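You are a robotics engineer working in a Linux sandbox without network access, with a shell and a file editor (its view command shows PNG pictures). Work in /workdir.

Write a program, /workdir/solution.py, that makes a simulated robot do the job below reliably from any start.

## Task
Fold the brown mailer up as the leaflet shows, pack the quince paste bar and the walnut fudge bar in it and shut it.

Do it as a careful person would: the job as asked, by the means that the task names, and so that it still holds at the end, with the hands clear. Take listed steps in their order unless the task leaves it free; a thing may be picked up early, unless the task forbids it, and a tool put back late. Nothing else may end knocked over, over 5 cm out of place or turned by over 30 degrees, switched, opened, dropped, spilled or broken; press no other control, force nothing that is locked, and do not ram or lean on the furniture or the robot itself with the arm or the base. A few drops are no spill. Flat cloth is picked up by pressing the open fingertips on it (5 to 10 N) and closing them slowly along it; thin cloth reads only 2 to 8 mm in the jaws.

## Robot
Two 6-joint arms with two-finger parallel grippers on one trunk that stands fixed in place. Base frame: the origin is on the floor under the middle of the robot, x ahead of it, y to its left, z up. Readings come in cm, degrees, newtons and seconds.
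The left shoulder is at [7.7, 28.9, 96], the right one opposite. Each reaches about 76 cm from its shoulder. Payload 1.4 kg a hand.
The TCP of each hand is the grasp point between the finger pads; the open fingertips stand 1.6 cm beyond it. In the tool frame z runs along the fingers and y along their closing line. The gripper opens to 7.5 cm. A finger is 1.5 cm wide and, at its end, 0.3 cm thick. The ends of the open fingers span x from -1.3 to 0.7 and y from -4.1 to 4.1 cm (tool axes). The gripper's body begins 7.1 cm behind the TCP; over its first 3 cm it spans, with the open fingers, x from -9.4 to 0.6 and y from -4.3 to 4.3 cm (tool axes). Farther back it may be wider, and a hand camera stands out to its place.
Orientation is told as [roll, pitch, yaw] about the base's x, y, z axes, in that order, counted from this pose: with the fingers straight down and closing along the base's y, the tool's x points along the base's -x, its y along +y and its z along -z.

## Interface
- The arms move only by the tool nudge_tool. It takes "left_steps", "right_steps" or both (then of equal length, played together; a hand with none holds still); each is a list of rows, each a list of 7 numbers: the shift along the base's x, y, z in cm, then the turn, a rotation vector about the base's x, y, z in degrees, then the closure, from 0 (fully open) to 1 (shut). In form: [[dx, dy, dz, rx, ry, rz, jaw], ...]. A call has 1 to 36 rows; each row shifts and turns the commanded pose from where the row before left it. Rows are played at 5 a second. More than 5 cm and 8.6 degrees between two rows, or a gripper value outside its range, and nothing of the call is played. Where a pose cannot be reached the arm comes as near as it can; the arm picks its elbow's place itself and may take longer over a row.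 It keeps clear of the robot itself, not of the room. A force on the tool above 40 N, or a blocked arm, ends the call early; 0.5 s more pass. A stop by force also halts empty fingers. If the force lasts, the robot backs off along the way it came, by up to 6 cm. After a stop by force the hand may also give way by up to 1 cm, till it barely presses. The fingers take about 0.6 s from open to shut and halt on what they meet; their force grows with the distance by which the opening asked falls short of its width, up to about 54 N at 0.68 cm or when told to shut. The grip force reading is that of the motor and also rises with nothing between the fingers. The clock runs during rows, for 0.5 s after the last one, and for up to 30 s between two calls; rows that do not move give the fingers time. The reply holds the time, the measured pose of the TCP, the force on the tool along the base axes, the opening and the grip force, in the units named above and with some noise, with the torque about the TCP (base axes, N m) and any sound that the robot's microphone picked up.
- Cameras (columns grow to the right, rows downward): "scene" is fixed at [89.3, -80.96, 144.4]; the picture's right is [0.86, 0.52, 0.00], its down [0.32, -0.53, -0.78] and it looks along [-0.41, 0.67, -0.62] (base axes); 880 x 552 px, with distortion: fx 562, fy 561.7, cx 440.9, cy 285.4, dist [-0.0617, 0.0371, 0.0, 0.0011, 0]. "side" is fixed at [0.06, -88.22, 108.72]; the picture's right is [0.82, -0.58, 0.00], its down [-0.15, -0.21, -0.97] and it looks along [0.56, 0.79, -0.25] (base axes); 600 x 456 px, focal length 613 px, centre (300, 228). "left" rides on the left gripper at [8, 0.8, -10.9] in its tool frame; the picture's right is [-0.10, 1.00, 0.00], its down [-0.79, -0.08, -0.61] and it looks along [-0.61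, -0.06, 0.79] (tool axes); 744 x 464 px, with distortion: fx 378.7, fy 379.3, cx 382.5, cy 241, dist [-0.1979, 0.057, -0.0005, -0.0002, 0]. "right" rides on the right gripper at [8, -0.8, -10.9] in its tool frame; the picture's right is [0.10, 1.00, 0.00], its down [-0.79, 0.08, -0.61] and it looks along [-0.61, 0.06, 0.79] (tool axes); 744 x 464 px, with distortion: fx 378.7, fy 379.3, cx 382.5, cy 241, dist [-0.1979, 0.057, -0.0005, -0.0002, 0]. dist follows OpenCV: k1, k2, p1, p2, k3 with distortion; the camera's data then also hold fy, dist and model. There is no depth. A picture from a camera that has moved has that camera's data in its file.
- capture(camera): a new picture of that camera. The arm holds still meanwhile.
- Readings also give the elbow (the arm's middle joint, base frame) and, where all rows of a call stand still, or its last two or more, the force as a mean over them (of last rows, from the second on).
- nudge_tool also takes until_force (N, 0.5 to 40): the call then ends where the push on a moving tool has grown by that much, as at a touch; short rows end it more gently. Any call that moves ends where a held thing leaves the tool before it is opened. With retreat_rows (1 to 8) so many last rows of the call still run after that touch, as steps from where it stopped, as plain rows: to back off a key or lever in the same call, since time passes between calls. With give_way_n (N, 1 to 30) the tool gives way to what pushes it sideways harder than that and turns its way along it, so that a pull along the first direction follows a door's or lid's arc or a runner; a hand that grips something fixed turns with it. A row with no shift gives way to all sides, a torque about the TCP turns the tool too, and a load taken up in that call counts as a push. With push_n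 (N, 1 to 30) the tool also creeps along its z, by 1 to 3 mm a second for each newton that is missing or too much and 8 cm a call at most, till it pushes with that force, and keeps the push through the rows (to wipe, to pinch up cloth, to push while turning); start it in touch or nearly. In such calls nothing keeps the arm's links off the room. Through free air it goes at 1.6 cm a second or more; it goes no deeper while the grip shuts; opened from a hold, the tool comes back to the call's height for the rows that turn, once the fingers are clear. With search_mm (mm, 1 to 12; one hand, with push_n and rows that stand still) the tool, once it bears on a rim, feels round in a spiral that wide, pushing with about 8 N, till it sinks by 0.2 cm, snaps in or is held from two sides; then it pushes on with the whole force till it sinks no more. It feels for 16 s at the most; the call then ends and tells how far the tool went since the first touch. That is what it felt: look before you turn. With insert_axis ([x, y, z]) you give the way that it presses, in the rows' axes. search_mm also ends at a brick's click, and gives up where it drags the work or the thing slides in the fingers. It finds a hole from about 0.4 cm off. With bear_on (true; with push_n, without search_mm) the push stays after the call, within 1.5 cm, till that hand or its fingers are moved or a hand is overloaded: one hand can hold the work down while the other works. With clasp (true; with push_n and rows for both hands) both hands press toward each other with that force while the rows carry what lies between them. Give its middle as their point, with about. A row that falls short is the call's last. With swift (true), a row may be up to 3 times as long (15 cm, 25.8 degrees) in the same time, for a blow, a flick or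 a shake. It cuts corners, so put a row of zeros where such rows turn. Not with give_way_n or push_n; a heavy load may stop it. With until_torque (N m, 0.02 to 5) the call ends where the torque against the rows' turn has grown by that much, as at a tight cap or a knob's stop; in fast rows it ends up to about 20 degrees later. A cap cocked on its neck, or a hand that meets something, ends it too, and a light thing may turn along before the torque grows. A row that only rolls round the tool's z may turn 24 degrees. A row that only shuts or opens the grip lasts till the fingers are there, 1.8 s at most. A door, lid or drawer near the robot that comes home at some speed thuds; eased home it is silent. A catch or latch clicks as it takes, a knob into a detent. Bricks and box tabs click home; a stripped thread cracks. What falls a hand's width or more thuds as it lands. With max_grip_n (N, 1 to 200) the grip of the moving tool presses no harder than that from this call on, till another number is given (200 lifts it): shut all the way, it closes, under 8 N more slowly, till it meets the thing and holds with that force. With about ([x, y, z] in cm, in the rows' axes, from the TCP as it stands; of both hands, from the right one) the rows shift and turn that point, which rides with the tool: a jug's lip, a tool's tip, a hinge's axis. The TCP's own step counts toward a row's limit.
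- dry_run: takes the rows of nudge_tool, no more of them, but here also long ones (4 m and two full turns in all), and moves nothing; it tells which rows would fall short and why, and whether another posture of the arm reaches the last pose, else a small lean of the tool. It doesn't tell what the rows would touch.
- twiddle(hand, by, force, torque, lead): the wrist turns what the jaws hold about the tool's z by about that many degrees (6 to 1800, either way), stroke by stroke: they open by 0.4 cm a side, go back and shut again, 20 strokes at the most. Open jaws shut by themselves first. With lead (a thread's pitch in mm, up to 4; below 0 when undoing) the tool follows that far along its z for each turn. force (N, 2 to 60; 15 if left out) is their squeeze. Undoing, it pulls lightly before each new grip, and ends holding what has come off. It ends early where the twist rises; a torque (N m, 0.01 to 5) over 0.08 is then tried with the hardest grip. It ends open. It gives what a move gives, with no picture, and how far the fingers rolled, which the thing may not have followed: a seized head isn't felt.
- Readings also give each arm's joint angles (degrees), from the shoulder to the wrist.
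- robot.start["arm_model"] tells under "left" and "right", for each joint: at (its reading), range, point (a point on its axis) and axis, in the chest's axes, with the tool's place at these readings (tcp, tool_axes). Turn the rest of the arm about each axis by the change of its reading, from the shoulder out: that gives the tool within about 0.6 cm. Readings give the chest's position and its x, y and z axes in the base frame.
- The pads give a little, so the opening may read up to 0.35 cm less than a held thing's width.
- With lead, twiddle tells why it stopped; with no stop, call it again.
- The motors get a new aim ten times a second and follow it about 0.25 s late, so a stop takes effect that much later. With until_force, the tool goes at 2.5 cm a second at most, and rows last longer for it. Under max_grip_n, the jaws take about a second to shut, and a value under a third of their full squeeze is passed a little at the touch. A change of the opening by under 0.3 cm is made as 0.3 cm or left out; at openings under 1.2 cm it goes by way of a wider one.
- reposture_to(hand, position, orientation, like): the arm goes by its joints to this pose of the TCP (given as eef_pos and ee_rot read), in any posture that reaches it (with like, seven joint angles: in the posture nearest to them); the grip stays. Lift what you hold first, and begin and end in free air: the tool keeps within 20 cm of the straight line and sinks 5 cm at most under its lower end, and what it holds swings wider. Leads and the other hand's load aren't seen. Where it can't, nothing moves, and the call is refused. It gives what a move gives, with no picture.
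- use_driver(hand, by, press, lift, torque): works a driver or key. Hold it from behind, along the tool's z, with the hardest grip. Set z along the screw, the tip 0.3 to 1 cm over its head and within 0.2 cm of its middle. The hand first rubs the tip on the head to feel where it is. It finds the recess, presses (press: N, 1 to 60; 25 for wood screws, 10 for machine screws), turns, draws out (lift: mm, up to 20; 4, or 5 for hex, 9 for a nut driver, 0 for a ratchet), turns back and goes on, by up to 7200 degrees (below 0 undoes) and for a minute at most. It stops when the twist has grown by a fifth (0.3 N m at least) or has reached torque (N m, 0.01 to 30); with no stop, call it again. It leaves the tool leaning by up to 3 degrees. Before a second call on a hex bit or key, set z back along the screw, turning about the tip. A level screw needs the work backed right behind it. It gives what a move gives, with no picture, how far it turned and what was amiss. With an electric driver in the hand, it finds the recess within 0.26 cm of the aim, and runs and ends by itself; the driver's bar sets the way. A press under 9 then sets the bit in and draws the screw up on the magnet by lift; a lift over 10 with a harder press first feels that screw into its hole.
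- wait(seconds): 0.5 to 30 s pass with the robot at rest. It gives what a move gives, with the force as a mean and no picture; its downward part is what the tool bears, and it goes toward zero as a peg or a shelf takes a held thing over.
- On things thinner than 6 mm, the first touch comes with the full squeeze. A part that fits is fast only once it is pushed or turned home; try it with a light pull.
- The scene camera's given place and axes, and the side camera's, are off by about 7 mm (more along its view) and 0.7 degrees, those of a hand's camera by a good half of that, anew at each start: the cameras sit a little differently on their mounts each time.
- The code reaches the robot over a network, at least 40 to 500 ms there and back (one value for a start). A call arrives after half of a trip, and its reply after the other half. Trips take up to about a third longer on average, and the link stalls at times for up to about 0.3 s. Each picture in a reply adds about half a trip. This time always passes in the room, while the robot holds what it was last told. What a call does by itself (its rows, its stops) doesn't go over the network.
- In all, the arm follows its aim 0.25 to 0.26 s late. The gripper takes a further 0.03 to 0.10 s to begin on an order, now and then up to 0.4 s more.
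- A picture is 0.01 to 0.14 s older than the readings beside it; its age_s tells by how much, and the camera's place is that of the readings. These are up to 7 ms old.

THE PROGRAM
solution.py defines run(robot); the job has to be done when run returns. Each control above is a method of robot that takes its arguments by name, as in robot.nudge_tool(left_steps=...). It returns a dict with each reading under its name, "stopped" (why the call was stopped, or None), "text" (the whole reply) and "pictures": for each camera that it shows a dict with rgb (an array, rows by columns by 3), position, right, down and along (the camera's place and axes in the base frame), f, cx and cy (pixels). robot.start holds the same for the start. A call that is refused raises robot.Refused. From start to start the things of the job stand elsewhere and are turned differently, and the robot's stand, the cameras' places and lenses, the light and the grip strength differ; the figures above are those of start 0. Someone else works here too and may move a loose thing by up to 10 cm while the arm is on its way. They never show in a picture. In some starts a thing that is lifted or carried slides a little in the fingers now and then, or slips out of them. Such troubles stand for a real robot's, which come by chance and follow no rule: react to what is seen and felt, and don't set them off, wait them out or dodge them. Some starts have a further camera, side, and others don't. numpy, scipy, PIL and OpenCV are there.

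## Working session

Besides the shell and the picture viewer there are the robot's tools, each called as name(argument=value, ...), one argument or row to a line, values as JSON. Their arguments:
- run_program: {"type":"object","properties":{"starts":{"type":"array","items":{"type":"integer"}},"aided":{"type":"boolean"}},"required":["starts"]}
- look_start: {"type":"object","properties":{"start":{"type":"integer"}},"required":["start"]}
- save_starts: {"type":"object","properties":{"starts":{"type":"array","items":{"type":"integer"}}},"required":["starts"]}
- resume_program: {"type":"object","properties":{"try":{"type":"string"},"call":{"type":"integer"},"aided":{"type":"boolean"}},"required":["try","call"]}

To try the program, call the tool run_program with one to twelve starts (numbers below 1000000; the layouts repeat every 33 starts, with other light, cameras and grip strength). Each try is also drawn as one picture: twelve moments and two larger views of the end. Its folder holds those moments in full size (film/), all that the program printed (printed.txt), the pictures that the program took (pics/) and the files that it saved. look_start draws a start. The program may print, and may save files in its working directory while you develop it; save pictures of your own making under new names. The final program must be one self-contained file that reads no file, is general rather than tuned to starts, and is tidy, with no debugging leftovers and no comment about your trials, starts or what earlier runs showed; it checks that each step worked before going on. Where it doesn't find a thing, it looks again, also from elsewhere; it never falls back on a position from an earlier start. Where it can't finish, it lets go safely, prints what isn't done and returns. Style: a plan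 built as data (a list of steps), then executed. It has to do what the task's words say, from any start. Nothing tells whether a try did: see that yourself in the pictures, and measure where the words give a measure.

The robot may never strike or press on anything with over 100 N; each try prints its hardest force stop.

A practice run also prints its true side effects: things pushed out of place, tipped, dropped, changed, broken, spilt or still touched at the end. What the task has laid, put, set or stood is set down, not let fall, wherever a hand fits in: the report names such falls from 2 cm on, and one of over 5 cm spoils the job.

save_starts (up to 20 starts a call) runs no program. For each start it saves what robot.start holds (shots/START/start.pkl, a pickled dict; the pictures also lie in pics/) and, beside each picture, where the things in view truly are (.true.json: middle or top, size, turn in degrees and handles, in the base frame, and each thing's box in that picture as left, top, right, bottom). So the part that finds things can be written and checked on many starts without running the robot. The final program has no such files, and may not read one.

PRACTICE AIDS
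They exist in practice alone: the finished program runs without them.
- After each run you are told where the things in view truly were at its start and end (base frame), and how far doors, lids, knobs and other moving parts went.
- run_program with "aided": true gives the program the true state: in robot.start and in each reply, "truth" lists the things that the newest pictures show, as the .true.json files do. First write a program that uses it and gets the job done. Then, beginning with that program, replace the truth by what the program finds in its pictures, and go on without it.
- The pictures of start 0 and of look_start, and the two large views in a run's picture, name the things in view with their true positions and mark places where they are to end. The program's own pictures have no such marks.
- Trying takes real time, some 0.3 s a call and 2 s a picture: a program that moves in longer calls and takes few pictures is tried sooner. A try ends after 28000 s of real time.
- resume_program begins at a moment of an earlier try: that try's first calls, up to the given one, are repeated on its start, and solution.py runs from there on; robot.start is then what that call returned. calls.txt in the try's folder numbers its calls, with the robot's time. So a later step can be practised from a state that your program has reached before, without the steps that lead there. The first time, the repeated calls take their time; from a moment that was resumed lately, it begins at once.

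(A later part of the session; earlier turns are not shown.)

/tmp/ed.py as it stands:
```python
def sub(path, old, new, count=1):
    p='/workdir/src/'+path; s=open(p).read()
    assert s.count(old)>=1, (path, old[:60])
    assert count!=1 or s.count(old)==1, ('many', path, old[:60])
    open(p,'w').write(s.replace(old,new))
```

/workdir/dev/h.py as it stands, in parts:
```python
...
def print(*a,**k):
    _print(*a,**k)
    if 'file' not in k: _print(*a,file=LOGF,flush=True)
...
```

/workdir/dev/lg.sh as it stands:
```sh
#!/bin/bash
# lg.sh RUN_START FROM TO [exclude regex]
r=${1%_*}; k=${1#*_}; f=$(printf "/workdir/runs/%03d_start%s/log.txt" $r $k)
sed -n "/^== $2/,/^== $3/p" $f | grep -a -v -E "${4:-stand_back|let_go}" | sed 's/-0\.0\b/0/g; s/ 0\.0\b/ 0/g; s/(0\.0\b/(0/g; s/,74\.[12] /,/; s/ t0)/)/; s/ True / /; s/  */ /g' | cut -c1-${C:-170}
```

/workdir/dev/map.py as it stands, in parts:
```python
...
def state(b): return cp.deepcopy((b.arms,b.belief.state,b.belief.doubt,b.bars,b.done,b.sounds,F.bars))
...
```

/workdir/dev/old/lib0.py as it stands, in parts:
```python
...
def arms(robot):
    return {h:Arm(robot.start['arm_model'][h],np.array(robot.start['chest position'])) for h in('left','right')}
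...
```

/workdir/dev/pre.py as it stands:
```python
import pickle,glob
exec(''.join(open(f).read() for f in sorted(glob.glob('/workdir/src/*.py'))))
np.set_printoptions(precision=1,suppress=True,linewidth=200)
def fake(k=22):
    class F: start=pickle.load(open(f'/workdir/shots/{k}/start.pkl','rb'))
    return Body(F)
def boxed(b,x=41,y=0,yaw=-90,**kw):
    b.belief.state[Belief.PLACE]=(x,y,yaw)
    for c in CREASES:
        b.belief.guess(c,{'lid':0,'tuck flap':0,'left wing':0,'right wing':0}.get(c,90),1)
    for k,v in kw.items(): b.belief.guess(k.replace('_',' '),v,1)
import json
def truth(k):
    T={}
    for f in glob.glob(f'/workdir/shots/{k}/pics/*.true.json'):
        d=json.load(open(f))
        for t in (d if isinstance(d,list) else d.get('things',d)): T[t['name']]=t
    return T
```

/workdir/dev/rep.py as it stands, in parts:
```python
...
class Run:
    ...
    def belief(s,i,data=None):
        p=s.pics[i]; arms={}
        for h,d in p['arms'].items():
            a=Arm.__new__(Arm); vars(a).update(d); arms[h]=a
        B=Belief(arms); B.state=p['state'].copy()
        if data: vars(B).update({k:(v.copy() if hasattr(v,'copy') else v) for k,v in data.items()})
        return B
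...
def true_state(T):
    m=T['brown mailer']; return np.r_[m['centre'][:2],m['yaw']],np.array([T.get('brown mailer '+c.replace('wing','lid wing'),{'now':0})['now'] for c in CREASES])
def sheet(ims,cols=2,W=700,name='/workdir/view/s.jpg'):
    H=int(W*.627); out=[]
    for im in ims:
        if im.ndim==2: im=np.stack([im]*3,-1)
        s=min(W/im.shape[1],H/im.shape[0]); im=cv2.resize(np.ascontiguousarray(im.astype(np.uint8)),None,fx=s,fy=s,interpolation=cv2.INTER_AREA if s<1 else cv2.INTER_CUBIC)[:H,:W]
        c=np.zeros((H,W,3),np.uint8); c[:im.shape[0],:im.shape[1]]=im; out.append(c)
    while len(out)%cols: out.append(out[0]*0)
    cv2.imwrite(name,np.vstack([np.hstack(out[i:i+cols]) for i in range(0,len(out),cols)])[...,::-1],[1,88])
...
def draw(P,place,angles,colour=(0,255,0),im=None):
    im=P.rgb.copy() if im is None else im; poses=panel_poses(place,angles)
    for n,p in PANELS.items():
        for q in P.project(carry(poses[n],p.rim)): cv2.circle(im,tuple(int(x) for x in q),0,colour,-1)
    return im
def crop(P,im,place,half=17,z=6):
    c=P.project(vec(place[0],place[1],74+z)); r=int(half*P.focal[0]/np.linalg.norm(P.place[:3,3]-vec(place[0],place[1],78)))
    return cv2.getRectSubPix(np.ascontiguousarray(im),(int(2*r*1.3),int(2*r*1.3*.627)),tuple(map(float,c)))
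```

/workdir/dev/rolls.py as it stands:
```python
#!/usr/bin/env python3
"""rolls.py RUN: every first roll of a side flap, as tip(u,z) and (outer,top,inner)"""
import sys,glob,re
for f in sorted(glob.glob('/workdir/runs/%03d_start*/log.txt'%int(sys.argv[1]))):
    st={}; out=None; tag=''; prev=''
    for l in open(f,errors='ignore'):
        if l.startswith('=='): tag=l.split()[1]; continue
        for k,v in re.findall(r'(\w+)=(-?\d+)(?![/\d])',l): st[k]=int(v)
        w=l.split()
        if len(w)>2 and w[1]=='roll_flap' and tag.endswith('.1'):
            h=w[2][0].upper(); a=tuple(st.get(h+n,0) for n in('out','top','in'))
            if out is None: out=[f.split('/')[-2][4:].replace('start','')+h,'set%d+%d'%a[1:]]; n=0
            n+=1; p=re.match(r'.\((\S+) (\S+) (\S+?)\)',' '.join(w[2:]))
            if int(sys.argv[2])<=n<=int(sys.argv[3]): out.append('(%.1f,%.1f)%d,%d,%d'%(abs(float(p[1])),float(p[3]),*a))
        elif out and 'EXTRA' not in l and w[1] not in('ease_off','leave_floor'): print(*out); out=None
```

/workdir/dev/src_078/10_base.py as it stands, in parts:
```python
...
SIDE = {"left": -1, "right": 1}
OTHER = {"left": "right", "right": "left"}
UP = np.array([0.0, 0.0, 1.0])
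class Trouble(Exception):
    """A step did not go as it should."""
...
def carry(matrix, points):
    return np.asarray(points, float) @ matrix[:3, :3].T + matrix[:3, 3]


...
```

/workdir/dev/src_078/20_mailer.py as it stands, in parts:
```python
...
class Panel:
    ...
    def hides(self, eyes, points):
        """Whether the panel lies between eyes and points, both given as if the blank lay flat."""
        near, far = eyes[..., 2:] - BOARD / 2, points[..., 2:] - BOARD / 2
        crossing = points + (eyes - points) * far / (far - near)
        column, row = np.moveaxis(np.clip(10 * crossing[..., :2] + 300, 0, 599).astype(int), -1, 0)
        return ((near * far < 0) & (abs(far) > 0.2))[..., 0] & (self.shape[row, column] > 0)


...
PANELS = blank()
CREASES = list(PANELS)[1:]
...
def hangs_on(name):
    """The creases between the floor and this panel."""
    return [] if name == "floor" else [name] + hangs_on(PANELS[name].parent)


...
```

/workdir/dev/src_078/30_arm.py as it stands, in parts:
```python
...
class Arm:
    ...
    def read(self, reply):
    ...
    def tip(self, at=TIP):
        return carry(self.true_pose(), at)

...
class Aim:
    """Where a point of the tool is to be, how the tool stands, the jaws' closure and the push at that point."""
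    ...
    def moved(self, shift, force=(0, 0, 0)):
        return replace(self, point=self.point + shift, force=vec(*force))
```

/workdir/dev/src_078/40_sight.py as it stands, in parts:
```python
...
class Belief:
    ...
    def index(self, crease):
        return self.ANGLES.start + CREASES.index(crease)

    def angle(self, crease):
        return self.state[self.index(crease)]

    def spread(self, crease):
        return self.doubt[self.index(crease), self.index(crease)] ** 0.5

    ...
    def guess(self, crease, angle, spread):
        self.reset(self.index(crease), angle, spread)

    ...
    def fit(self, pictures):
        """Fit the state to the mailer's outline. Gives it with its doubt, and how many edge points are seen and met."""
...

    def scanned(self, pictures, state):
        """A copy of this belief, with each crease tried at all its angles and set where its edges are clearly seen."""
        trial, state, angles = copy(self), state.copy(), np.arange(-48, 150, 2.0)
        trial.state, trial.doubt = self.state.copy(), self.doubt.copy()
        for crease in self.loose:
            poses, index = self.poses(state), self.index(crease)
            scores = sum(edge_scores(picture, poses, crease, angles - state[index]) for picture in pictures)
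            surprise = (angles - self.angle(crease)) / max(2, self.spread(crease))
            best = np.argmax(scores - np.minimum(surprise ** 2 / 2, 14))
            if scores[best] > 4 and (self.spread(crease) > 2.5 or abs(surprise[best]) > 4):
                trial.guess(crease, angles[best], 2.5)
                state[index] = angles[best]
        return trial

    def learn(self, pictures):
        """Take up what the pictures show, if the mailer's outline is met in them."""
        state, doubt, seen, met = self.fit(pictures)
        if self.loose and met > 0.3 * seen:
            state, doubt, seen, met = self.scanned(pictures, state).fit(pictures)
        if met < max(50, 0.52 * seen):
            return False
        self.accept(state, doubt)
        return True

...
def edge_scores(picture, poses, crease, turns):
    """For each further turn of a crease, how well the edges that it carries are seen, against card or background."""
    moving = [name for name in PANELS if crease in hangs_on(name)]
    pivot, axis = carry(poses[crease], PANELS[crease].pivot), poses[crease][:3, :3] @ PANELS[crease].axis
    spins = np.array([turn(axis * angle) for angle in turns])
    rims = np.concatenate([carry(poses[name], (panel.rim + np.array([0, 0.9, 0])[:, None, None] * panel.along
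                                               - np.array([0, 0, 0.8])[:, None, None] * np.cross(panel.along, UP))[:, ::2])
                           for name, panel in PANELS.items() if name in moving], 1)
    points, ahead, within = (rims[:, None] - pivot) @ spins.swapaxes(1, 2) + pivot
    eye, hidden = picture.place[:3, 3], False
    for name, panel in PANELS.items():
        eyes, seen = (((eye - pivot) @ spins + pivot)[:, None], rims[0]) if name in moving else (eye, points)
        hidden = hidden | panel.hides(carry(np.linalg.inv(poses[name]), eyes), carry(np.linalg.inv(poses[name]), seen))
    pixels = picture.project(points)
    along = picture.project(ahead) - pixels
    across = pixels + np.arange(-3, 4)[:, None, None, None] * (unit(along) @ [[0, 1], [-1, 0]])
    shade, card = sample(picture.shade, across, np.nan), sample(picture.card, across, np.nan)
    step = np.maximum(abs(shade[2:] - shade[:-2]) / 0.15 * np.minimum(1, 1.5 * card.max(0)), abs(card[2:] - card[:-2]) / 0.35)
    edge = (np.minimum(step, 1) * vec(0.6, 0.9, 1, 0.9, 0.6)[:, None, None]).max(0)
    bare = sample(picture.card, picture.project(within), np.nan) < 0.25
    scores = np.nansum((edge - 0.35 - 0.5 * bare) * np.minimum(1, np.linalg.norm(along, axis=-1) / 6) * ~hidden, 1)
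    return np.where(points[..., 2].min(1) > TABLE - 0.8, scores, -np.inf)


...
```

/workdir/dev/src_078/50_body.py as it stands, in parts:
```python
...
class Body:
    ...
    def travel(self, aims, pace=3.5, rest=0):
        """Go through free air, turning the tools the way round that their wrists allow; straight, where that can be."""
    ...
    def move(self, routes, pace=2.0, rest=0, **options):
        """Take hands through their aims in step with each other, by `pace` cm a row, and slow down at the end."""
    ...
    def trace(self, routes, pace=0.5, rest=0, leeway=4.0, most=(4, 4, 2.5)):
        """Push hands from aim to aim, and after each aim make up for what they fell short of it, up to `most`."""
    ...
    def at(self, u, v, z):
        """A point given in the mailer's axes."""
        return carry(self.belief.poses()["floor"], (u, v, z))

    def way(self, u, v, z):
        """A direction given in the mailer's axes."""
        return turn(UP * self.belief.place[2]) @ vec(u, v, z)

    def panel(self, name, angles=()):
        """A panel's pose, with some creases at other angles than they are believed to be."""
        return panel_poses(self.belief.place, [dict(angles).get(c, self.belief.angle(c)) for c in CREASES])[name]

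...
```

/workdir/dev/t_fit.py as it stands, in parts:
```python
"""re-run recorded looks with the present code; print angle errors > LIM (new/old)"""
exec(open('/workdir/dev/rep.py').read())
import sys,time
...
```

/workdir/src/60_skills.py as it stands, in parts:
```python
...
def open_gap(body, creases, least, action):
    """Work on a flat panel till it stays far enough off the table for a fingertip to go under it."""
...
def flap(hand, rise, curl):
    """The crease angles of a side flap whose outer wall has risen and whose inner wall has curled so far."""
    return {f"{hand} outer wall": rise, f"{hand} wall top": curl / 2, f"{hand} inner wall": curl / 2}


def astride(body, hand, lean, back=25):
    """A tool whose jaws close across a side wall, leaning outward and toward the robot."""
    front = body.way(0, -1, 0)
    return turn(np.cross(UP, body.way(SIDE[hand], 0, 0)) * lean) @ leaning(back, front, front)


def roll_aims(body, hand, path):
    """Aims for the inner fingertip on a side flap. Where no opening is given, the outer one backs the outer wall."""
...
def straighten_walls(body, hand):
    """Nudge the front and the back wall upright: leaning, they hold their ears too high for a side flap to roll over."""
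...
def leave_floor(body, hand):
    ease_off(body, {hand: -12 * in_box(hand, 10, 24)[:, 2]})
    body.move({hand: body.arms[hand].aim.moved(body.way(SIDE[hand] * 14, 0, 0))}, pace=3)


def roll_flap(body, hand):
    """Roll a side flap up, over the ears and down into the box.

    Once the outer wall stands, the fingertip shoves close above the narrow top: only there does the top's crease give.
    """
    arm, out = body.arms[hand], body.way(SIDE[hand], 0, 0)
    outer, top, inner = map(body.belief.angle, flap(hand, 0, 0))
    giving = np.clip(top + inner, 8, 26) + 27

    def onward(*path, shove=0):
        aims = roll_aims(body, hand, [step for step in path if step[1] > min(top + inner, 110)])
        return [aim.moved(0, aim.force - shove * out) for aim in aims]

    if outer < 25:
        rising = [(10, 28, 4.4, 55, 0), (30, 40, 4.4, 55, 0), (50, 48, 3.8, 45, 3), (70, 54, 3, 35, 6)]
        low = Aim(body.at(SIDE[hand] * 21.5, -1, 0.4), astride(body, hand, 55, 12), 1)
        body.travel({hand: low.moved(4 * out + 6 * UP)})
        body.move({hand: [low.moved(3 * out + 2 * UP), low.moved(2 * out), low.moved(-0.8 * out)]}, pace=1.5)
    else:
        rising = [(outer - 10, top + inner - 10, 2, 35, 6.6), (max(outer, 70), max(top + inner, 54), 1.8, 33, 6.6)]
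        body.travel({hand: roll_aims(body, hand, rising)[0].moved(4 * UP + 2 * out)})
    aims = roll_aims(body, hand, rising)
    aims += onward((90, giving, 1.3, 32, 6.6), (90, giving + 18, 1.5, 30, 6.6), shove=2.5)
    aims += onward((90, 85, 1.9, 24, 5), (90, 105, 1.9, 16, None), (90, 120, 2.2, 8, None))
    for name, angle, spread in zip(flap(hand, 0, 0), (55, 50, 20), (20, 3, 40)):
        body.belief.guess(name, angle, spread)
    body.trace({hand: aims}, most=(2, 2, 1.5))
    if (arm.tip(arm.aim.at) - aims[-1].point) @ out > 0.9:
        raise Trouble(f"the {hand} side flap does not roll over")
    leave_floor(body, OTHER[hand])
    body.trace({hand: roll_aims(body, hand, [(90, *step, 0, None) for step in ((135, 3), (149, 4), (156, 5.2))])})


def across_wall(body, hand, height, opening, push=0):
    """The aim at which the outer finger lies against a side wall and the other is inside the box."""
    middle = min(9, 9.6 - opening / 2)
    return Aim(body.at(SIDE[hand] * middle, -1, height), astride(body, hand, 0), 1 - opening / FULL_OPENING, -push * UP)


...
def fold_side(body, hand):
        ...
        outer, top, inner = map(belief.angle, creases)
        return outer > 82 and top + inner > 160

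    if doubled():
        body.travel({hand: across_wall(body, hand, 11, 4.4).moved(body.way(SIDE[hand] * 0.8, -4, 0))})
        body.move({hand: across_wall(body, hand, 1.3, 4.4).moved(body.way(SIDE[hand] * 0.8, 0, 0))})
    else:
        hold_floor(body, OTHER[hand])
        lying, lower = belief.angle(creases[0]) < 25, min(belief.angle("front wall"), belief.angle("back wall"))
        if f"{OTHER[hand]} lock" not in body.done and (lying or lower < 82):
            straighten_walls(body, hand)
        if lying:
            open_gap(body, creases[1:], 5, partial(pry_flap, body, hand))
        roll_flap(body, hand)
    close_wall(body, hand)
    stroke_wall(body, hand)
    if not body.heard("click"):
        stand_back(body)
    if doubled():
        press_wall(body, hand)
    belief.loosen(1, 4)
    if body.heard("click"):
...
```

```bash
cd /workdir; python3 dev/rolls.py 80 6 12; C=150 dev/lg.sh 80_2 10.1 12 | grep -E "look|==|pry" | tail -32
```

```text
2R set-2+5 (9.9,9.0)84,6,12 (7.8,8.5)90,26,20 (7.4,8.1)90,41,20 (7.7,6.5)86,90,18 (6.8,6.0)89,98,18 (6.6,5.9)89,98,18 (5.8,5.2)89,98,28
2L set1+6 (9.7,8.8)85,8,12 (8.0,8.4)90,25,20 (7.6,7.9)90,41,20 (7.5,6.7)90,79,20 (6.8,6.0)88,94,18 (6.3,5.9)90,97,18 (5.9,5.3)90,100,25
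== 10.1 fold and lock the right side wall call 268 t524 M(40.7,-0.4,y-90) err(0.6 0.3 0) 
 282 pry_flap r(22.0 0.1 0.2)F(9 -1 1) l(-2.0 -0.7 0.9)e(0 -0.4 0.6)F(-6 -3 24) 
 283 pry_flap r(22.0 0.1 0.6)F(9 1 -1) l(-2.0 -0.7 0.9)e(0 -0.4 0.6)F(-5 -3 23) Rout=2
 284 pry_flap r(22.0 0.1 1.2)F(9 1 -1) l(-2.0 -0.8 0.9)e(0 -0.5 0.6)F(-5 -2 24) Rtop=3 Rin=3
 285 pry_flap r(21.7 0.1 2.3)F(9 0 1) l(-2.0 -0.8 0.9)e(0 -0.5 0.6)F(-6 -3 24) Rout=-0 Rtop=10 Rin=10
 286 pry_flap r(21.5 0.1 2.7)F(8 0 1) l(-2.0 -0.7 0.9)e(0 -0.4 0.6)F(-5 -2 24) Rtop=12 Rin=12
 287 pry_flap r(21.3 0.1 3.3)F(9 -1 2) l(-2.0 -0.7 0.9)e(0 -0.4 0.6)F(-6 -3 24) Rtop=15 Rin=15
 288 pry_flap r(20.7 0.1 4.1)F(8 -4 4) l(-2.0 -0.7 0.9)e(0 -0.4 0.6)F(-6 -2 24) Rin=23
 289 pry_flap r(25.5 0.1 9.8) l(-2.1 -0.5 1.0)e(-0.1 -0.2 0.7)F(-3 -2 24) Rtop=-2 Rin=5
 look#0 292 slr 313/340 err(0.6 0.1 -0.1) Rtop=3/-2 | 
 look#1 325 slr 629/629 err(0.6 0.4 0.4) Rtop=90/93 Rin=90/86 | 
== 11.1 fold and lock the left side wall call 325 t650 M(40.7,-0.1,y-90) err(0.6 0.4 0.4) Rtop=90/93 Rin=90/86
 332 pry_flap l(-22.0 0 0.2)F(-9 -1 -1) r(2.0 -0.6 0.9)e(0 -0.3 0.6)F(5 -4 24) 
 333 pry_flap l(-22.0 0 1.2)F(-8 -1 -0) r(2.0 -0.6 0.9)e(0 -0.3 0.6)F(6 -3 23) Lout=2 Ltop=3 Lin=3
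 334 pry_flap l(-21.6 0 2.3)F(-8 0 1) r(2.0 -0.6 0.9)e(0 -0.3 0.6)F(6 -2 23) Lout=-0 Ltop=10 Lin=10
 335 pry_flap l(-21.3 -0.1 3.3)F(-9 -2 2) r(2.0 -0.6 0.9)e(0 -0.3 0.6)F(6 -2 23) Ltop=14 Lin=15
 336 pry_flap l(-20.8 -0.1 3.9)F(-9 -1 3) r(2.0 -0.6 0.9)e(0 -0.3 0.6)F(6 -3 24) Lin=21
 337 pry_flap l(-19.3 0.4 4.1)e(0.9 0.4 -0.3)F(-6 0 1) r(2.1 -0.4 0.9)e(0.1 -0.1 0.6)F(5 -2 25) Ltop=1 Lin=6 M(41.0,-0.2,y-92)
 338 pry_flap l(-23.9 0.4 10.0) r(2.3 -0.2 0.9)e(0.3 0.1 0.6)F(1 -2 23) 
 look#2 341 slr 425/451 err(0.7 0.5 0.2) Rtop=90/93 Rin=90/86 | 
 look#3 374 slr 590/592 err(0.6 0.2 -0.5) Ltop=90/93 Lin=90/86 Rtop=90/93 Rin=90/86 | 
== 12.1 pack the quince paste bar call 374 t752 M(40.8,-0.5,y-92) err(0.6 0.2 -0.5) Ltop=90/93 Lin=90/86 Rtop=90/93 Rin=90/86
```

```bash
cd /workdir && FROM=10 LIM=7 python3 dev/t_fit.py 78_9 78_2 78_4 77_13 77_2 77_1 77_4 77_9 2>&1 | cut -c1-220 | tail -40
```

```text
78_9 21 10.1 True [0.3 0.2 0.7] right back ear=90:-8(-8) right outer wall=51:-23(-23) right inner wall=10:+116(+116)
78_9 22 10.2 True [ 0.3  0.3 -0. ] right outer wall=44:-19(-19)
78_9 23 10.3 True [ 0.3  0.3 -0.1] right outer wall=52:-25(-25) right inner wall=10:+116(+116)
78_9 24 10.3 True [0.3 0.3 0.4] right outer wall=51:-23(-23) right inner wall=10:+116(+116)
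78_9 25 10.4 True [0.4 0.4 0.5] right outer wall=44:-21(-21) right inner wall=10:+122(+122)
78_2 23 10.1 True [ 0.5 -0.8  0.3] right outer wall=52:+7(+7)
77_13 23 10.1 False [ 6.4 -6.1  0.4] back wall=84:+7(+7) right outer wall=52:+18(+18) right inner wall=9:+82(+82)
77_13 25 10.2 True [0.2 0.3 0. ] right front ear=90:-11(-11) right back ear=90:-8(-8) right inner wall=99:+10(+10)
77_13 26 10.3 False [-5.7 -2.6  0. ] right front ear=90:-11(-11) right back ear=90:-8(-8)
77_13 27 10.3 True [0.2 0.4 0.2] right front ear=90:-11(-11) right back ear=90:-8(-8) right inner wall=91:+10(+10)
77_2 24 10.2 True [ 0.6  0.4 -0.2] right front ear=90:-9(-9) right back ear=90:-8(-8) right inner wall=99:+9(+9)
77_2 25 10.3 True [0.7 0.3 0.2] right front ear=90:-9(-9) right back ear=90:-8(-8) right inner wall=96:+9(+9)
77_2 26 10.3 True [0.7 0.4 0.3] right front ear=90:-10(-10) right back ear=90:-8(-8) right inner wall=86:+10(+10)
77_1 21 10.1 False [ 5.1 -4.9 -7.5] front wall=75:+11(+11) left front ear=68:+19(+19) right back ear=89:-9(-9) right outer wall=52:+18(+18) right inner wall=9:+90(+90)
77_1 22 10.1 True [ 0.   0.3 -0. ] left front ear=68:+19(+19) right back ear=89:-9(-9)
77_1 23 10.2 True [-0.1  0.3  0. ] left front ear=68:+7(+7)
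77_1 26 11.2 True [ 0.1  0.3 -0. ] left front ear=86:-15(-15) left outer wall=8:+87(+87) left inner wall=17:+112(+112)
77_1 27 11.3 True [ 0.1  0.3 -0.2] left front ear=85:-11(-11) left outer wall=6:+89(+89) left inner wall=17:+112(+112)
77_4 23 10.1 False [ 5.  -5.1 -8.1] front wall=76:+9(+9) left front ear=64:+25(+25) right back ear=89:-10(-10) right outer wall=52:+18(+18) right inner wall=16:+84(+84)
77_4 24 10.1 True [0.2 0.2 0.1] left front ear=64:+24(+24) right back ear=89:-9(-9)
77_4 25 10.2 True [0.1 0.2 0.4] left front ear=65:+23(+23)
77_4 26 11.1 True [0.  0.3 0.3] left front ear=65:+23(+23) left inner wall=16:-13(-13)
77_4 27 11.1 True [0.2 0.1 1. ] left front ear=64:+24(+24) left back ear=66:+18(+18) left inner wall=58:-8(-8)
77_4 28 11.2 True [0.2 0.2 0.9] left front ear=64:+26(+26) left back ear=66:+7(+7)
77_4 29 11.3 True [0.2 0.2 1. ] left front ear=64:+24(+24)
77_9 21 10.1 False [ 7.1 -5.3  2.3] front wall=79:+8(+8) right outer wall=52:+18(+18) right inner wall=15:+77(+77)
77_9 22 10.1 True [-0.2  0.8  0.3] right outer wall=52:-28(-28) right inner wall=15:+109(+109)
77_9 23 10.2 True [-0.2  0.6  0. ] left front ear=82:+10(+10) right outer wall=52:-25(-25) right inner wall=15:+115(+115)
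77_9 24 10.3 True [-0.2  0.5  0.2] left front ear=82:+10(+10) right outer wall=51:-23(-23) right inner wall=15:+118(+118)
72 looks 1.2s each new [np.int64(127), np.int64(86), np.int64(46)] old [np.int64(127), np.int64(86), np.int64(46)] place rms [1.6, 1.34, 1.4]
```

```bash
cd /workdir && python3 - <<'E'
exec(open('/tmp/ed.py').read())
sub('40_sight.py','''            poses, index = self.poses(state), self.index(crease)
''','''            index = self.index(crease)
            poses = {name: place for name, place in self.poses(state).items()
                     if name == crease or name == "floor" or trial.spread(name) < 25}
''')
sub('40_sight.py','''    moving = [name for name in PANELS if crease in hangs_on(name)]
''','''    moving = [name for name in poses if crease in hangs_on(name)]
''')
sub('40_sight.py','''    for name, panel in PANELS.items():
        eyes, seen = (((eye - pivot) @ spins + pivot)[:, None], rims[0]) if name in moving else (eye, points)
        hidden = hidden | panel.hides(carry(np.linalg.inv(poses[name]), eyes), carry(np.linalg.inv(poses[name]), seen))
''','''    for name, place in poses.items():
        eyes, seen = (((eye - pivot) @ spins + pivot)[:, None], rims[0]) if name in moving else (eye, points)
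        hidden = hidden | PANELS[name].hides(carry(np.linalg.inv(place), eyes), carry(np.linalg.inv(place), seen))
''')
E
cat > dev/t_flap.py <<'E'
"""looks after failed rolls, with the present prior: RUN_START:look:hand ..."""
exec(open('/workdir/dev/rep.py').read())
import sys
for item in sys.argv[1:]:
    name,ns,hand=item.split(':'); hand={'r':'right','l':'left'}[hand]; R=Run(name)
    for n in map(int,ns.split(',')):
        T=R.pics[R.fits[n]['pics'][-1]]['truth']; pl,an=true_state(T); B,ps=R.fit(n); cs=list(flap(hand,0,0))
        for c,a,s in zip(cs,eval(os.environ.get('A','(55,50,20)')),eval(os.environ.get('S','(20,3,40)'))): B.guess(c,a,s)
        ok=B.learn(ps); p=B.place-pl
        print(name,n,ok,p,'true',[round(an[CREASES.index(c)]) for c in cs],'got',[round(B.angle(c)) for c in cs])
E
python3 dev/t_flap.py 78_9:21,22,23,24,25:r 78_2:23,24:r 78_4:22,23,24:r 77_13:24,25:r 77_1:22:r 77_1:26,27:l 77_4:24:r 77_4:27,28,29:l 77_9:22,23,24:r 77_2:24,25:r
```

```text
78_9 21 True [0.3 0.2 0.7] true [51, 53, 10] got [28, 50, 128]
78_9 22 True [ 0.3  0.4 -0. ] true [44, 53, 9] got [22, 49, 136]
78_9 23 False [-0.  -2.7  2. ] true [52, 54, 10] got [55, 50, 20]
78_9 24 True [0.3 0.3 0.4] true [51, 54, 10] got [28, 50, 128]
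78_9 25 True [0.3 0.4 0.5] true [44, 54, 10] got [22, 48, 138]
78_2 23 True [ 0.5 -0.1  0.3] true [52, 51, 9] got [55, 50, 8]
78_2 24 True [0.6 0.3 0.2] true [52, 51, 9] got [52, 48, 11]
78_4 22 True [0.2 0.1 0.9] true [52, 45, 11] got [52, 53, 0]
78_4 23 True [0.3 0.2 0.3] true [90, 93, 86] got [90, 52, 35]
78_4 24 True [ 0.   0.4 -0.1] true [90, 93, 86] got [72, 50, 20]
77_13 24 True [0.2 0.2 0.7] true [52, 49, 9] got [50, 49, 9]
77_13 25 True [0.2 0.3 0.1] true [90, 81, 99] got [88, 51, 12]
77_1 22 True [ 0.   0.3 -0. ] true [52, 41, 9] got [50, 48, 1]
77_1 26 True [0.1 0.3 0. ] true [8, 48, 17] got [95, 50, 126]
77_1 27 True [ 0.1  0.3 -0.1] true [6, 48, 17] got [17, 52, -10]
77_4 24 True [0.2 0.1 0.1] true [52, 40, 16] got [51, 53, 0]
77_4 27 True [0.2 0.1 1. ] true [5, 4, 58] got [6, 55, -1]
77_4 28 True [0.2 0.1 1. ] true [5, 4, 58] got [5, 54, -1]
77_4 29 True [0.2 0.2 1. ] true [5, 4, 58] got [6, 55, -1]
77_9 22 True [-0.2  0.8  0.3] true [52, 48, 15] got [24, 49, 29]
77_9 23 True [-0.2  0.5  0. ] true [52, 48, 15] got [28, 50, 128]
77_9 24 True [-0.2  0.5  0.2] true [51, 48, 15] got [28, 50, 128]
77_2 24 True [ 0.6  0.4 -0.2] true [90, 80, 99] got [89, 52, 6]
77_2 25 True [0.7 0.3 0.3] true [90, 83, 96] got [89, 52, 10]
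```

```bash
cd /workdir && cat > /tmp/v.py <<'E'
exec(open('/workdir/dev/rep.py').read())
R=Run('78_9'); B,ps=R.fit(21); pl,an=true_state(ps[-1].truth); B.learn(ps)
ims=[]
for P in ps:
    im=draw(P,B.place,B.state[45:61],(255,0,0)); ims+=[crop(P,P.rgb,pl,16,5),crop(P,im,pl,16,5)]
sheet([ims[0],ims[1],ims[4],ims[5]],2,640)
st=B.state.copy(); st[45:61]=an; angles=np.arange(0,95,4.)
for drop in (0,1):
  poses={n:p for n,p in B.poses(st).items() if not(drop and n=='right inner wall')}
  for P in ps: print(drop,P.camera,np.round(edge_scores(P,poses,'right outer wall',angles-st[B.index('right outer wall')])).astype(int))
print(angles)
E
python3 /tmp/v.py
```

```text
0 scene [-54 -50 -43 -44 -44 -16  23  15   3   1   2   4   7  17   9   4  -3  -4  -5  -4  -4  -4  -4  -5]
0 left [ 3  7  9 11  9  7  8  6  7  8 10 14 15 16 11  6  4  2 -1 -1 -2 -1  6  6]
0 right [-60 -60 -51 -52 -52 -40   1   1 -13 -14 -11  -2   8  23   1  -5 -12 -14 -12 -12 -12 -12 -11 -11]
1 scene [-33 -33 -32 -32 -31 -16  16  17   5   3   1   2   4   8   7   5  -1  -2  -2  -2  -2  -1  -1  -2]
1 left [2 3 4 5 6 5 7 6 6 6 6 6 6 6 6 6 5 4 2 2 2 3 6 6]
1 right [-35 -35 -35 -36 -35 -32   4   6  -3  -6  -6  -1   4  11   3   0  -6  -7  -7  -7  -7  -8  -7  -7]
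[ 0.  4.  8. 12. 16. 20. 24. 28. 32. 36. 40. 44. 48. 52. 56. 60. 64. 68. 72. 76. 80. 84. 88. 92.]
```

View /workdir/view/s.jpg

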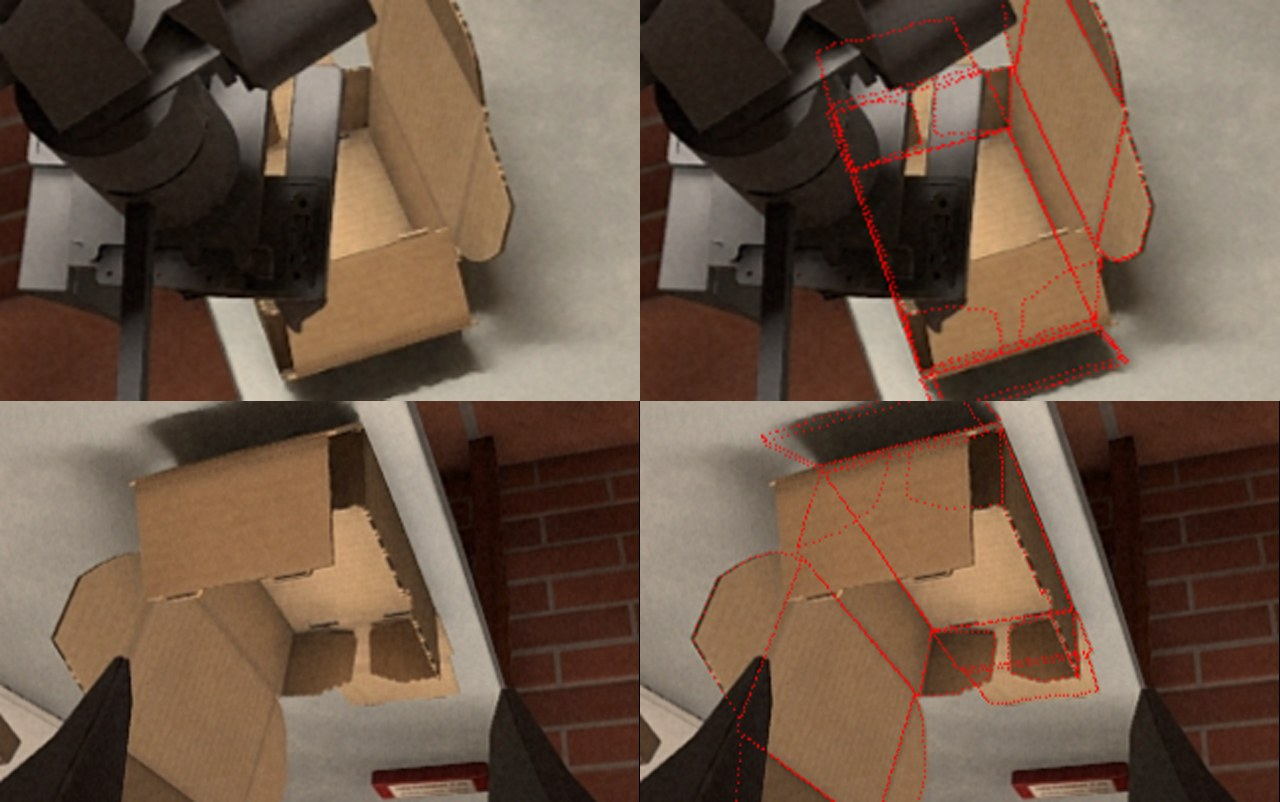

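```bash
cd /workdir && cp dev/src_078/40_sight.py src/40_sight.py && python3 - <<'E'
exec(open('/tmp/ed.py').read())
s=open('src/40_sight.py').read()
a=s.index('    def scanned'); b=s.index('    def learn')
new='''    def scanned(self, pictures, state):
        """A copy of this belief, with each crease tried at all its angles and set where its edges are clearly seen.

        A crease further out whose angle is quite unknown is tried along with it.
        """
        trial, angles, numbers = copy(self), np.arange(-48, 150, 2.0), np.arange(len(state))
        trial.state, trial.doubt = self.state.copy(), self.doubt.copy()
        for crease in self.loose:
            index = self.index(crease)
            unknown = [self.index(name) for name in self.loose if crease in hangs_on(name)[1:] and self.spread(name) > 25]
            options = [np.where(np.isin(numbers, unknown), angle, state) for angle in angles[::2 if unknown else 99]]
            scores = np.array([sum(edge_scores(picture, self.poses(option), crease, angles - state[index])
                                   for picture in pictures) for option in options])
            surprise = (angles - self.angle(crease)) / max(2, self.spread(crease))
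            row, best = np.unravel_index(np.argmax(scores - np.minimum(surprise ** 2 / 2, 14)), scores.shape)
            if scores[row, best] > 4 and (self.spread(crease) > 2.5 or abs(surprise[best]) > 4):
                trial.guess(crease, angles[best], 2.5)
                state = np.where(numbers == index, angles[best], options[row])
        return trial

'''
open('src/40_sight.py','w').write(s[:a]+new+s[b:])
E
time python3 dev/t_flap.py 78_9:21,22,23,24,25:r 78_2:23,24:r 78_4:22,23,24:r 77_13:24,25:r 77_1:22:r 77_1:26,27:l 77_4:24:r 77_4:27,28,29:l 77_9:22,23,24:r 77_2:24,25:r
```

```text
78_9 21 True [0.3 0.2 0.7] true [51, 53, 10] got [51, 51, 11]
78_9 22 True [ 0.3  0.5 -0. ] true [44, 53, 9] got [44, 51, 9]
78_9 23 False [-0.  -2.7  2. ] true [52, 54, 10] got [55, 50, 20]
78_9 24 True [0.3 0.3 0.5] true [51, 54, 10] got [51, 50, 14]
78_9 25 True [0.3 0.4 0.5] true [44, 54, 10] got [22, 48, 138]
78_2 23 True [0.5 0.1 0.2] true [52, 51, 9] got [52, 45, 15]
78_2 24 True [0.6 0.3 0.2] true [52, 51, 9] got [52, 48, 11]
78_4 22 True [0.2 0.2 0.9] true [52, 45, 11] got [52, 49, 6]
78_4 23 True [0.3 0.2 0.3] true [90, 93, 86] got [90, 52, 35]
78_4 24 True [ 0.   0.4 -0.1] true [90, 93, 86] got [72, 50, 20]
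77_13 24 True [0.2 0.2 0.7] true [52, 49, 9] got [46, 49, 13]
77_13 25 True [0.2 0.3 0.1] true [90, 81, 99] got [88, 51, 12]
77_1 22 True [ 0.   0.3 -0. ] true [52, 41, 9] got [50, 48, 1]
77_1 26 True [0.  0.3 0.1] true [8, 48, 17] got [8, 50, 14]
77_1 27 True [ 0.1  0.3 -0.1] true [6, 48, 17] got [17, 52, -10]
77_4 24 True [0.2 0.2 0.1] true [52, 40, 16] got [49, 48, 9]
77_4 27 True [0.2 0.1 1. ] true [5, 4, 58] got [6, 55, -1]
77_4 28 True [0.2 0.1 1. ] true [5, 4, 58] got [5, 54, -1]
77_4 29 True [0.2 0.2 1. ] true [5, 4, 58] got [6, 55, -1]
77_9 22 True [-0.2  0.8  0.3] true [52, 48, 15] got [24, 49, 29]
77_9 23 True [-0.2  0.5  0. ] true [52, 48, 15] got [28, 50, 128]
77_9 24 True [-0.2  0.5  0.2] true [51, 48, 15] got [28, 50, 128]
77_2 24 True [ 0.6  0.4 -0.2] true [90, 80, 99] got [89, 52, 6]
77_2 25 True [0.7 0.3 0.3] true [90, 83, 96] got [89, 52, 8]
real	1m23.792s
user	1m35.147s
sys	0m0.173s
```

```bash
cd /workdir && time A="(52,50,12)" S="(8,3,15)" python3 dev/t_flap.py 78_9:21,22,24,25:r 78_2:23,24:r 78_4:22:r 77_13:24:r 77_1:22:r 77_1:26,27:l 77_4:24:r 77_4:27,28,29:l 77_9:22,23,24:r
```

```text
78_9 21 True [0.3 0.3 0.7] true [51, 53, 10] got [51, 48, 15]
78_9 22 True [ 0.3  0.3 -0. ] true [44, 53, 9] got [25, 50, 14]
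78_9 24 True [0.3 0.3 0.5] true [51, 54, 10] got [28, 50, 24]
78_9 25 True [0.3 0.3 0.5] true [44, 54, 10] got [25, 48, 20]
78_2 23 True [ 0.5 -0.4  0.3] true [52, 51, 9] got [56, 51, 6]
78_2 24 True [0.6 0.3 0.2] true [52, 51, 9] got [52, 48, 11]
78_4 22 True [0.2 0.2 0.9] true [52, 45, 11] got [52, 49, 6]
77_13 24 True [0.2 0.2 0.8] true [52, 49, 9] got [52, 49, 8]
77_1 22 True [ 0.   0.3 -0. ] true [52, 41, 9] got [50, 47, 2]
77_1 26 True [0.  0.3 0.1] true [8, 48, 17] got [8, 50, 14]
77_1 27 True [ 0.   0.3 -0.1] true [6, 48, 17] got [6, 51, 14]
77_4 24 True [0.2 0.2 0.1] true [52, 40, 16] got [49, 48, 9]
77_4 27 True [0.2 0.1 0.9] true [5, 4, 58] got [5, 53, 2]
77_4 28 True [0.2 0.1 1. ] true [5, 4, 58] got [5, 54, -1]
77_4 29 True [0.2 0.2 1. ] true [5, 4, 58] got [6, 55, -1]
77_9 22 True [-0.2  0.8  0.3] true [52, 48, 15] got [24, 50, 28]
77_9 23 True [-0.1  0.5  0.2] true [52, 48, 15] got [50, 50, 14]
77_9 24 True [-0.1  0.5  0.3] true [51, 48, 15] got [50, 49, 15]
real	0m22.898s
user	0m32.103s
sys	0m0.161s
```

```bash
cd /workdir && cp dev/src_078/40_sight.py src/40_sight.py && python3 - <<'E'
exec(open('/tmp/ed.py').read())
s=open('src/60_skills.py').read()
a=s.index('def roll_flap'); b=s.index('def across_wall')
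new='''def roll_flap(body, hand):
    """Roll a side flap up, over the ears and down into the box.

    Once the outer wall stands, the fingertip shoves close above the narrow top: only there does the top's crease give.
    """
    arm, out, creases = body.arms[hand], body.way(SIDE[hand], 0, 0), list(flap(hand, 0, 0))
    giving = np.clip(sum(map(body.belief.angle, creases[1:])), 8, 26) + 27
    rising = [(10, 28, 4.4, 55, 0), (30, 40, 4.4, 55, 0), (50, 48, 3.8, 45, 3), (70, 54, 3, 35, 6)]
    shoving = [(90, giving, 1.3, 32, 6.6), (90, giving + 18, 1.5, 30, 6.6)]
    over = [(90, 85, 1.9, 24, 5), (90, 105, 1.9, 16, None), (90, 120, 2.2, 8, None)]
    aims = [aim.moved(0, aim.force - shove * out) for path, shove in ((rising, 0), (shoving, 2.5), (over, 0))
            for aim in roll_aims(body, hand, path)]
    low = Aim(body.at(SIDE[hand] * 21.5, -1, 0.4), astride(body, hand, 55, 12), 1)
    body.travel({hand: low.moved(4 * out + 6 * UP)})
    body.move({hand: [low.moved(3 * out + 2 * UP), low.moved(2 * out), low.moved(-0.8 * out)]}, pace=1.5)
    for name, angle, spread in zip(creases, (52, 50, 12), (8, 3, 15)):      # where it springs to, should it slip
        body.belief.guess(name, angle, spread)
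    body.trace({hand: aims}, most=(2, 2, 1.5))
    if (arm.tip(arm.aim.at) - aims[-1].point) @ out > 0.9:
        raise Trouble(f"the {hand} side flap does not roll over")
    leave_floor(body, OTHER[hand])
    body.trace({hand: roll_aims(body, hand, [(90, *step, 0, None) for step in ((135, 3), (149, 4), (156, 5.2))])})


'''
open('src/60_skills.py','w').write(s[:a]+new+s[b:])
sub('60_skills.py','''        lying, lower = belief.angle(creases[0]) < 25, min(belief.angle("front wall"), belief.angle("back wall"))
        if f"{OTHER[hand]} lock" not in body.done and (lying or lower < 82):
            straighten_walls(body, hand)
        if lying:
            open_gap(body, creases[1:], 5, partial(pry_flap, body, hand))
''','''        leaning_out = min(belief.angle("front wall"), belief.angle("back wall")) < 82
        if f"{OTHER[hand]} lock" not in body.done and (belief.angle(creases[0]) < 20 or leaning_out):
            straighten_walls(body, hand)
        open_gap(body, creases[1:], 5, partial(pry_flap, body, hand))
''')
E
C=190 dev/lg.sh 78_28 16.1 17.1 "xxx" | head -40; C=190 dev/lg.sh 78_13 18.1 19 "stand_back"
```

```text
== 16.1 fold the tuck flap call 470 t889 M(40.7,1.3,y-88) err(0.2 -0.1 -0.1) Ltop=90/93 Lin=90/86 Rtop=89/93 Rin=90/86
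 471 pinch_tuck r(13.4 4.2 23.4) 
 472 pinch_tuck r(0 4.9 18.2)e(0 -0.5 -0.6) 
 473 pinch_tuck r(-0.2 5.4 18.4)w0.26 g23 lid=-0
 quince paste bar [43.9 1.5 75.2] y91 t0
 walnut fudge bar [42.9 1.3 77. ] y93 t0
 EXTRA 474 nudge_tool {'stopped in row 17 (right hand)': 'the arm was blocked; the commanded pose is now the measured one'} stopped in row 17 (right hand): the arm was blocked; the commanded
 474 crease_tuck r(0 6.7 17.5)w0.26 g23 lid=6 tuck=74 M(44.3,1.4,y-88)
fold the tuck flap: the move was cut short (stopped in row 17 (right hand): the arm was blocked; the commanded pose is now the measured one)
 475 let_go l(-22.7 -9.9 25.9) 
 476 let_go r(0 6.8 17.5)w0.26 g22 
 477 let_go l(-22.7 -9.9 25.9) 
 478 let_go l(-27.0 -11.7 34.7) 
 479 let_go r(0 6.8 17.5) tuck=67
 480 let_go r(6.1 -1.1 18.0)e(0 -0.1 -0.6) bwall=91 lid=-0 tuck=44
 481 stand_back l(-22.5 -9.6 25.6) r(22.0 -11.3 25.1)e(0.1 -0.2 -0.7) 
 look#32 485 slr 489/515 err(-0.3 -0.1 -0.5) tuck=18/44 Ltop=90/93 Lin=90/86 Rtop=89/93 Rin=90/86 | 
 486 turn_by_front_wall l(0.2 -6.4 11.8) 
 487 turn_by_front_wall l(0 -5.7 2.7) 
 488 turn_by_front_wall l(-0.2 -5.6 2.3)e(-0.2 0.2 -0.4)w0.26 g13 
 quince paste bar [41.1 0.4 75.2] y90 t0
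 walnut fudge bar [40.1 0.2 77. ] y91 t0
 489 turn_by_front_wall l(0.8 -8.5 2.3)e(-0.3 0.4 -0.4)w0.26 g13 M(41.4,0.3,y-90)
 490 turn_by_front_wall l(0.9 -9.0 2.4) 
 491 turn_by_front_wall l(0.7 -8.9 11.4)e(-0.4 -0.1 -0.4) 
 492 stand_back l(-22.4 -10.5 25.6) r(22.4 -10.4 25.6) 
 look#33 495 slr 556/565 err(0.2 -0.2 -0.3) Ltop=90/93 Lin=90/86 Rtop=89/93 Rin=90/86 | 
== 16.2 fold the tuck flap call 495 t936 M(41.4,0.3,y-90) err(0.2 -0.2 -0.3) Ltop=90/93 Lin=90/86 Rtop=89/93 Rin=90/86
 496 pinch_tuck r(13.7 0.9 21.5) 
 497 pinch_tuck r(0 4.2 18.2) 
 498 pinch_tuck r(-0.1 4.4 18.4)w0.23 g23 
 499 crease_tuck r(-0.1 6.4 17.6)e(-0.1 -0.2 0.5)F(1 0 8)w0.23 g22 bwall=88 lid=-7 tuck=92
 501 crease_tuck r(-0.1 5.3 18.0)w0.26 g23 lid=-3 tuck=73
 502 release_tuck r(0.2 4.1 18.0) lid=1 tuck=51
 503 release_tuck r(19.4 -4.3 21.7) 
 504 stand_back l(-22.2 -10.7 25.6) r(22.4 -10.3 25.6) 
 look#34 507 slr 608/601 err(0.1 -0.1 -0.1) lid=-3/1 tuck=58/51 Ltop=90/93 Lin=90/86 Rtop=89/93 Rin=90/86 | 
== 17.1 tip the lid forward call 507 t962 M(41.3,0.2,y-90) err(0.1 -0.1 -0.1) lid=-3/1 tuck=58/51 Ltop=90/93 Lin=90/86 Rtop=89/93 Rin=90/86
== 18.1 shut the lid call 494 t1089 M(38.8,0.1,y-90) err(0.3 0.1 0.3) Ltop=90/93 Lin=90/86 Rtop=89/93 Rin=90/86
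 495 back_box l(-12.5 8.2 6.8) 
 496 back_box l(1.5 8.4 4.8) 
 497 back_box l(1.3 6.4 4.4) M(38.6,0.1,y-89)
 look#34 500 slr 434/440 err(0.2 0.1 0.3) Ltop=90/93 Lin=90/86 Rtop=89/93 Rin=90/86 Rwing=85/89 | 
 501 tuck_in r(1.5 -0.7 22.9) 
 502 tuck_in r(0.1 0.5 19.2) 
 503 tuck_in r(0.1 -2.3 17.0) l(1.4 7.0 4.6) lid=26 tuck=55
 504 tuck_in r(0.1 -4.3 14.9) l(1.5 6.7 4.4) lid=38 tuck=62
 505 tuck_in r(0.1 -5.6 12.9) l(1.4 6.6 4.4) lid=48 tuck=65
 506 tuck_in r(0.1 -5.8 11.5) l(1.5 6.6 4.4) lid=53 tuck=73
 507 tuck_in r(0.3 -5.1 10.6)F(1 -3 4) l(1.5 6.4 4.5) lid=55 tuck=90 M(38.8,0.1,y-87)
 508 tuck_in r(0.2 -3.7 10.4)e(0.2 0.9 0.4)F(1 -5 4) l(1.4 6.3 4.5) lid=53 tuck=113 M(39.1,0.1,y-85)
 509 tuck_in r(0.1 -3.5 10.0)e(0.1 0.9 0.3) l(1.4 6.3 4.4) tuck=120
 510 tuck_in r(-0.3 -3.5 9.7)e(-0.3 1.3 1.0) l(1.5 6.3 4.4) 
 511 tuck_in r(-0.6 -3.7 9.0)e(-0.6 1.3 1.4) l(1.4 6.2 4.2)e(0 -0.5 -0.2) tuck=122
 512 tuck_in r(-0.7 -4.7 7.4)e(-0.7 0.5 0.9) l(1.4 6.2 4.1)e(0 -0.5 -0.3) lid=67 tuck=114
 513 tuck_in r(-0.4 -5.3 7.1)e(-0.4 -0.1 0.6) l(1.6 6.8 4.4) lid=70 tuck=103
 514 tuck_in r(0.3 -2.3 8.7) l(1.5 7.8 4.7) lid=76 tuck=101
 515 tuck_in r(0.2 -2.7 6.5)F(1 -1 12) lid=91 tuck=88
 516 ease_off r(0.6 -2.6 14.4) l(-4.0 9.9 10.2) 
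 look#35 520 slr 962/965 err(0.3 0.1 0.2) lid=84/91 Ltop=90/93 Lin=90/86 Lwing=94/89 Rtop=89/93 Rin=90/86 Rwing=86/89 | 
== 18.2 shut the lid call 520 t1153 M(39.0,0.1,y-86) err(0.3 0.1 0.2) lid=84/91 Ltop=90/93 Lin=90/86 Lwing=94/89 Rtop=89/93 Rin=90/86 Rwing=86/89
 521 back_box l(-12.7 8.5 6.7) 
 522 back_box l(1.6 8.8 5.0)e(0.1 0.5 0.4) 
 523 back_box l(1.3 6.6 4.3) 
 look#36 526 slr 570/583 err(0.1 0.1 -0.3) lid=87/91 Ltop=90/93 Lin=90/86 Lwing=94/89 Rtop=89/93 Rin=90/86 | 
 527 tuck_in r(1.4 -10.2 5.8) 
 528 tuck_in r(0.2 -6.6 3.6) 
 529 tuck_in r(0.3 -3.2 16.4) l(1.2 7.1 4.5) 
 530 tuck_in r(-0.1 -4.8 14.5) l(1.4 6.8 4.2) 
 531 tuck_in r(0.1 -5.6 12.5) l(1.4 6.6 4.1) 
 532 tuck_in r(-0.1 -5.0 12.0)e(-0.1 0.7 0.4) l(1.4 6.6 4.3) 
 533 tuck_in r(0.1 -3.7 10.9)e(0.1 1.6 0.3) l(1.3 6.2 4.3)e(-0.1 -0.6 0) M(38.8,0.1,y-83)
 534 tuck_in r(-0.4 -3.0 10.6)e(-0.4 1.8 0.8) l(1.4 5.8 4.0)e(0 -1.1 -0.3) 
 535 tuck_in r(-0.3 -3.9 10.2)e(-0.3 0.8 0.7) l(1.5 6.1 4.1)e(0.1 -0.8 -0.2) 
 536 tuck_in r(-0.2 -4.9 9.1)e(-0.2 0 0.6) l(1.6 6.6 4.2) 
 537 tuck_in r(-0.2 -5.5 7.9)e(-0.2 -0.4 0.5) l(1.5 6.8 4.4) 
 538 tuck_in r(0 -5.7 6.6)e(0 -0.4 0.4) l(1.4 7.1 4.2) 
 539 tuck_in r(0.1 -5.4 6.5) l(1.3 6.7 3.9) 
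 540 tuck_in r(0.6 -3.6 7.4)e(0.6 -1.2 -1.4) l(1.3 8.0 4.6) 
 walnut fudge bar [39.5 0. 77. ] y-86 t0
 541 tuck_in r(0.6 -3.0 6.5)e(0.6 -0.2 0.5)F(2 -3 14) M(39.5,0.4,y-83)
 542 ease_off r(0.8 -3.0 14.4) l(-4.3 9.7 10.0) 
 look#37 546 slr 862/859 err(0.4 0.2 0.2) Ltop=90/93 Lin=90/86 Lwing=96/89 Rtop=89/93 Rin=90/86 | 
The mailer is folded, packed and shut.
END 18.2 call 546 t1219 cpu34 pics 120 M(39.5,0.4,y-83) err(0.4 0.2 0.2) Ltop=90/93 Lin=90/86 Lwing=96/89 Rtop=89/93 Rin=90/86
tries 3.2 7.2 18.2
```

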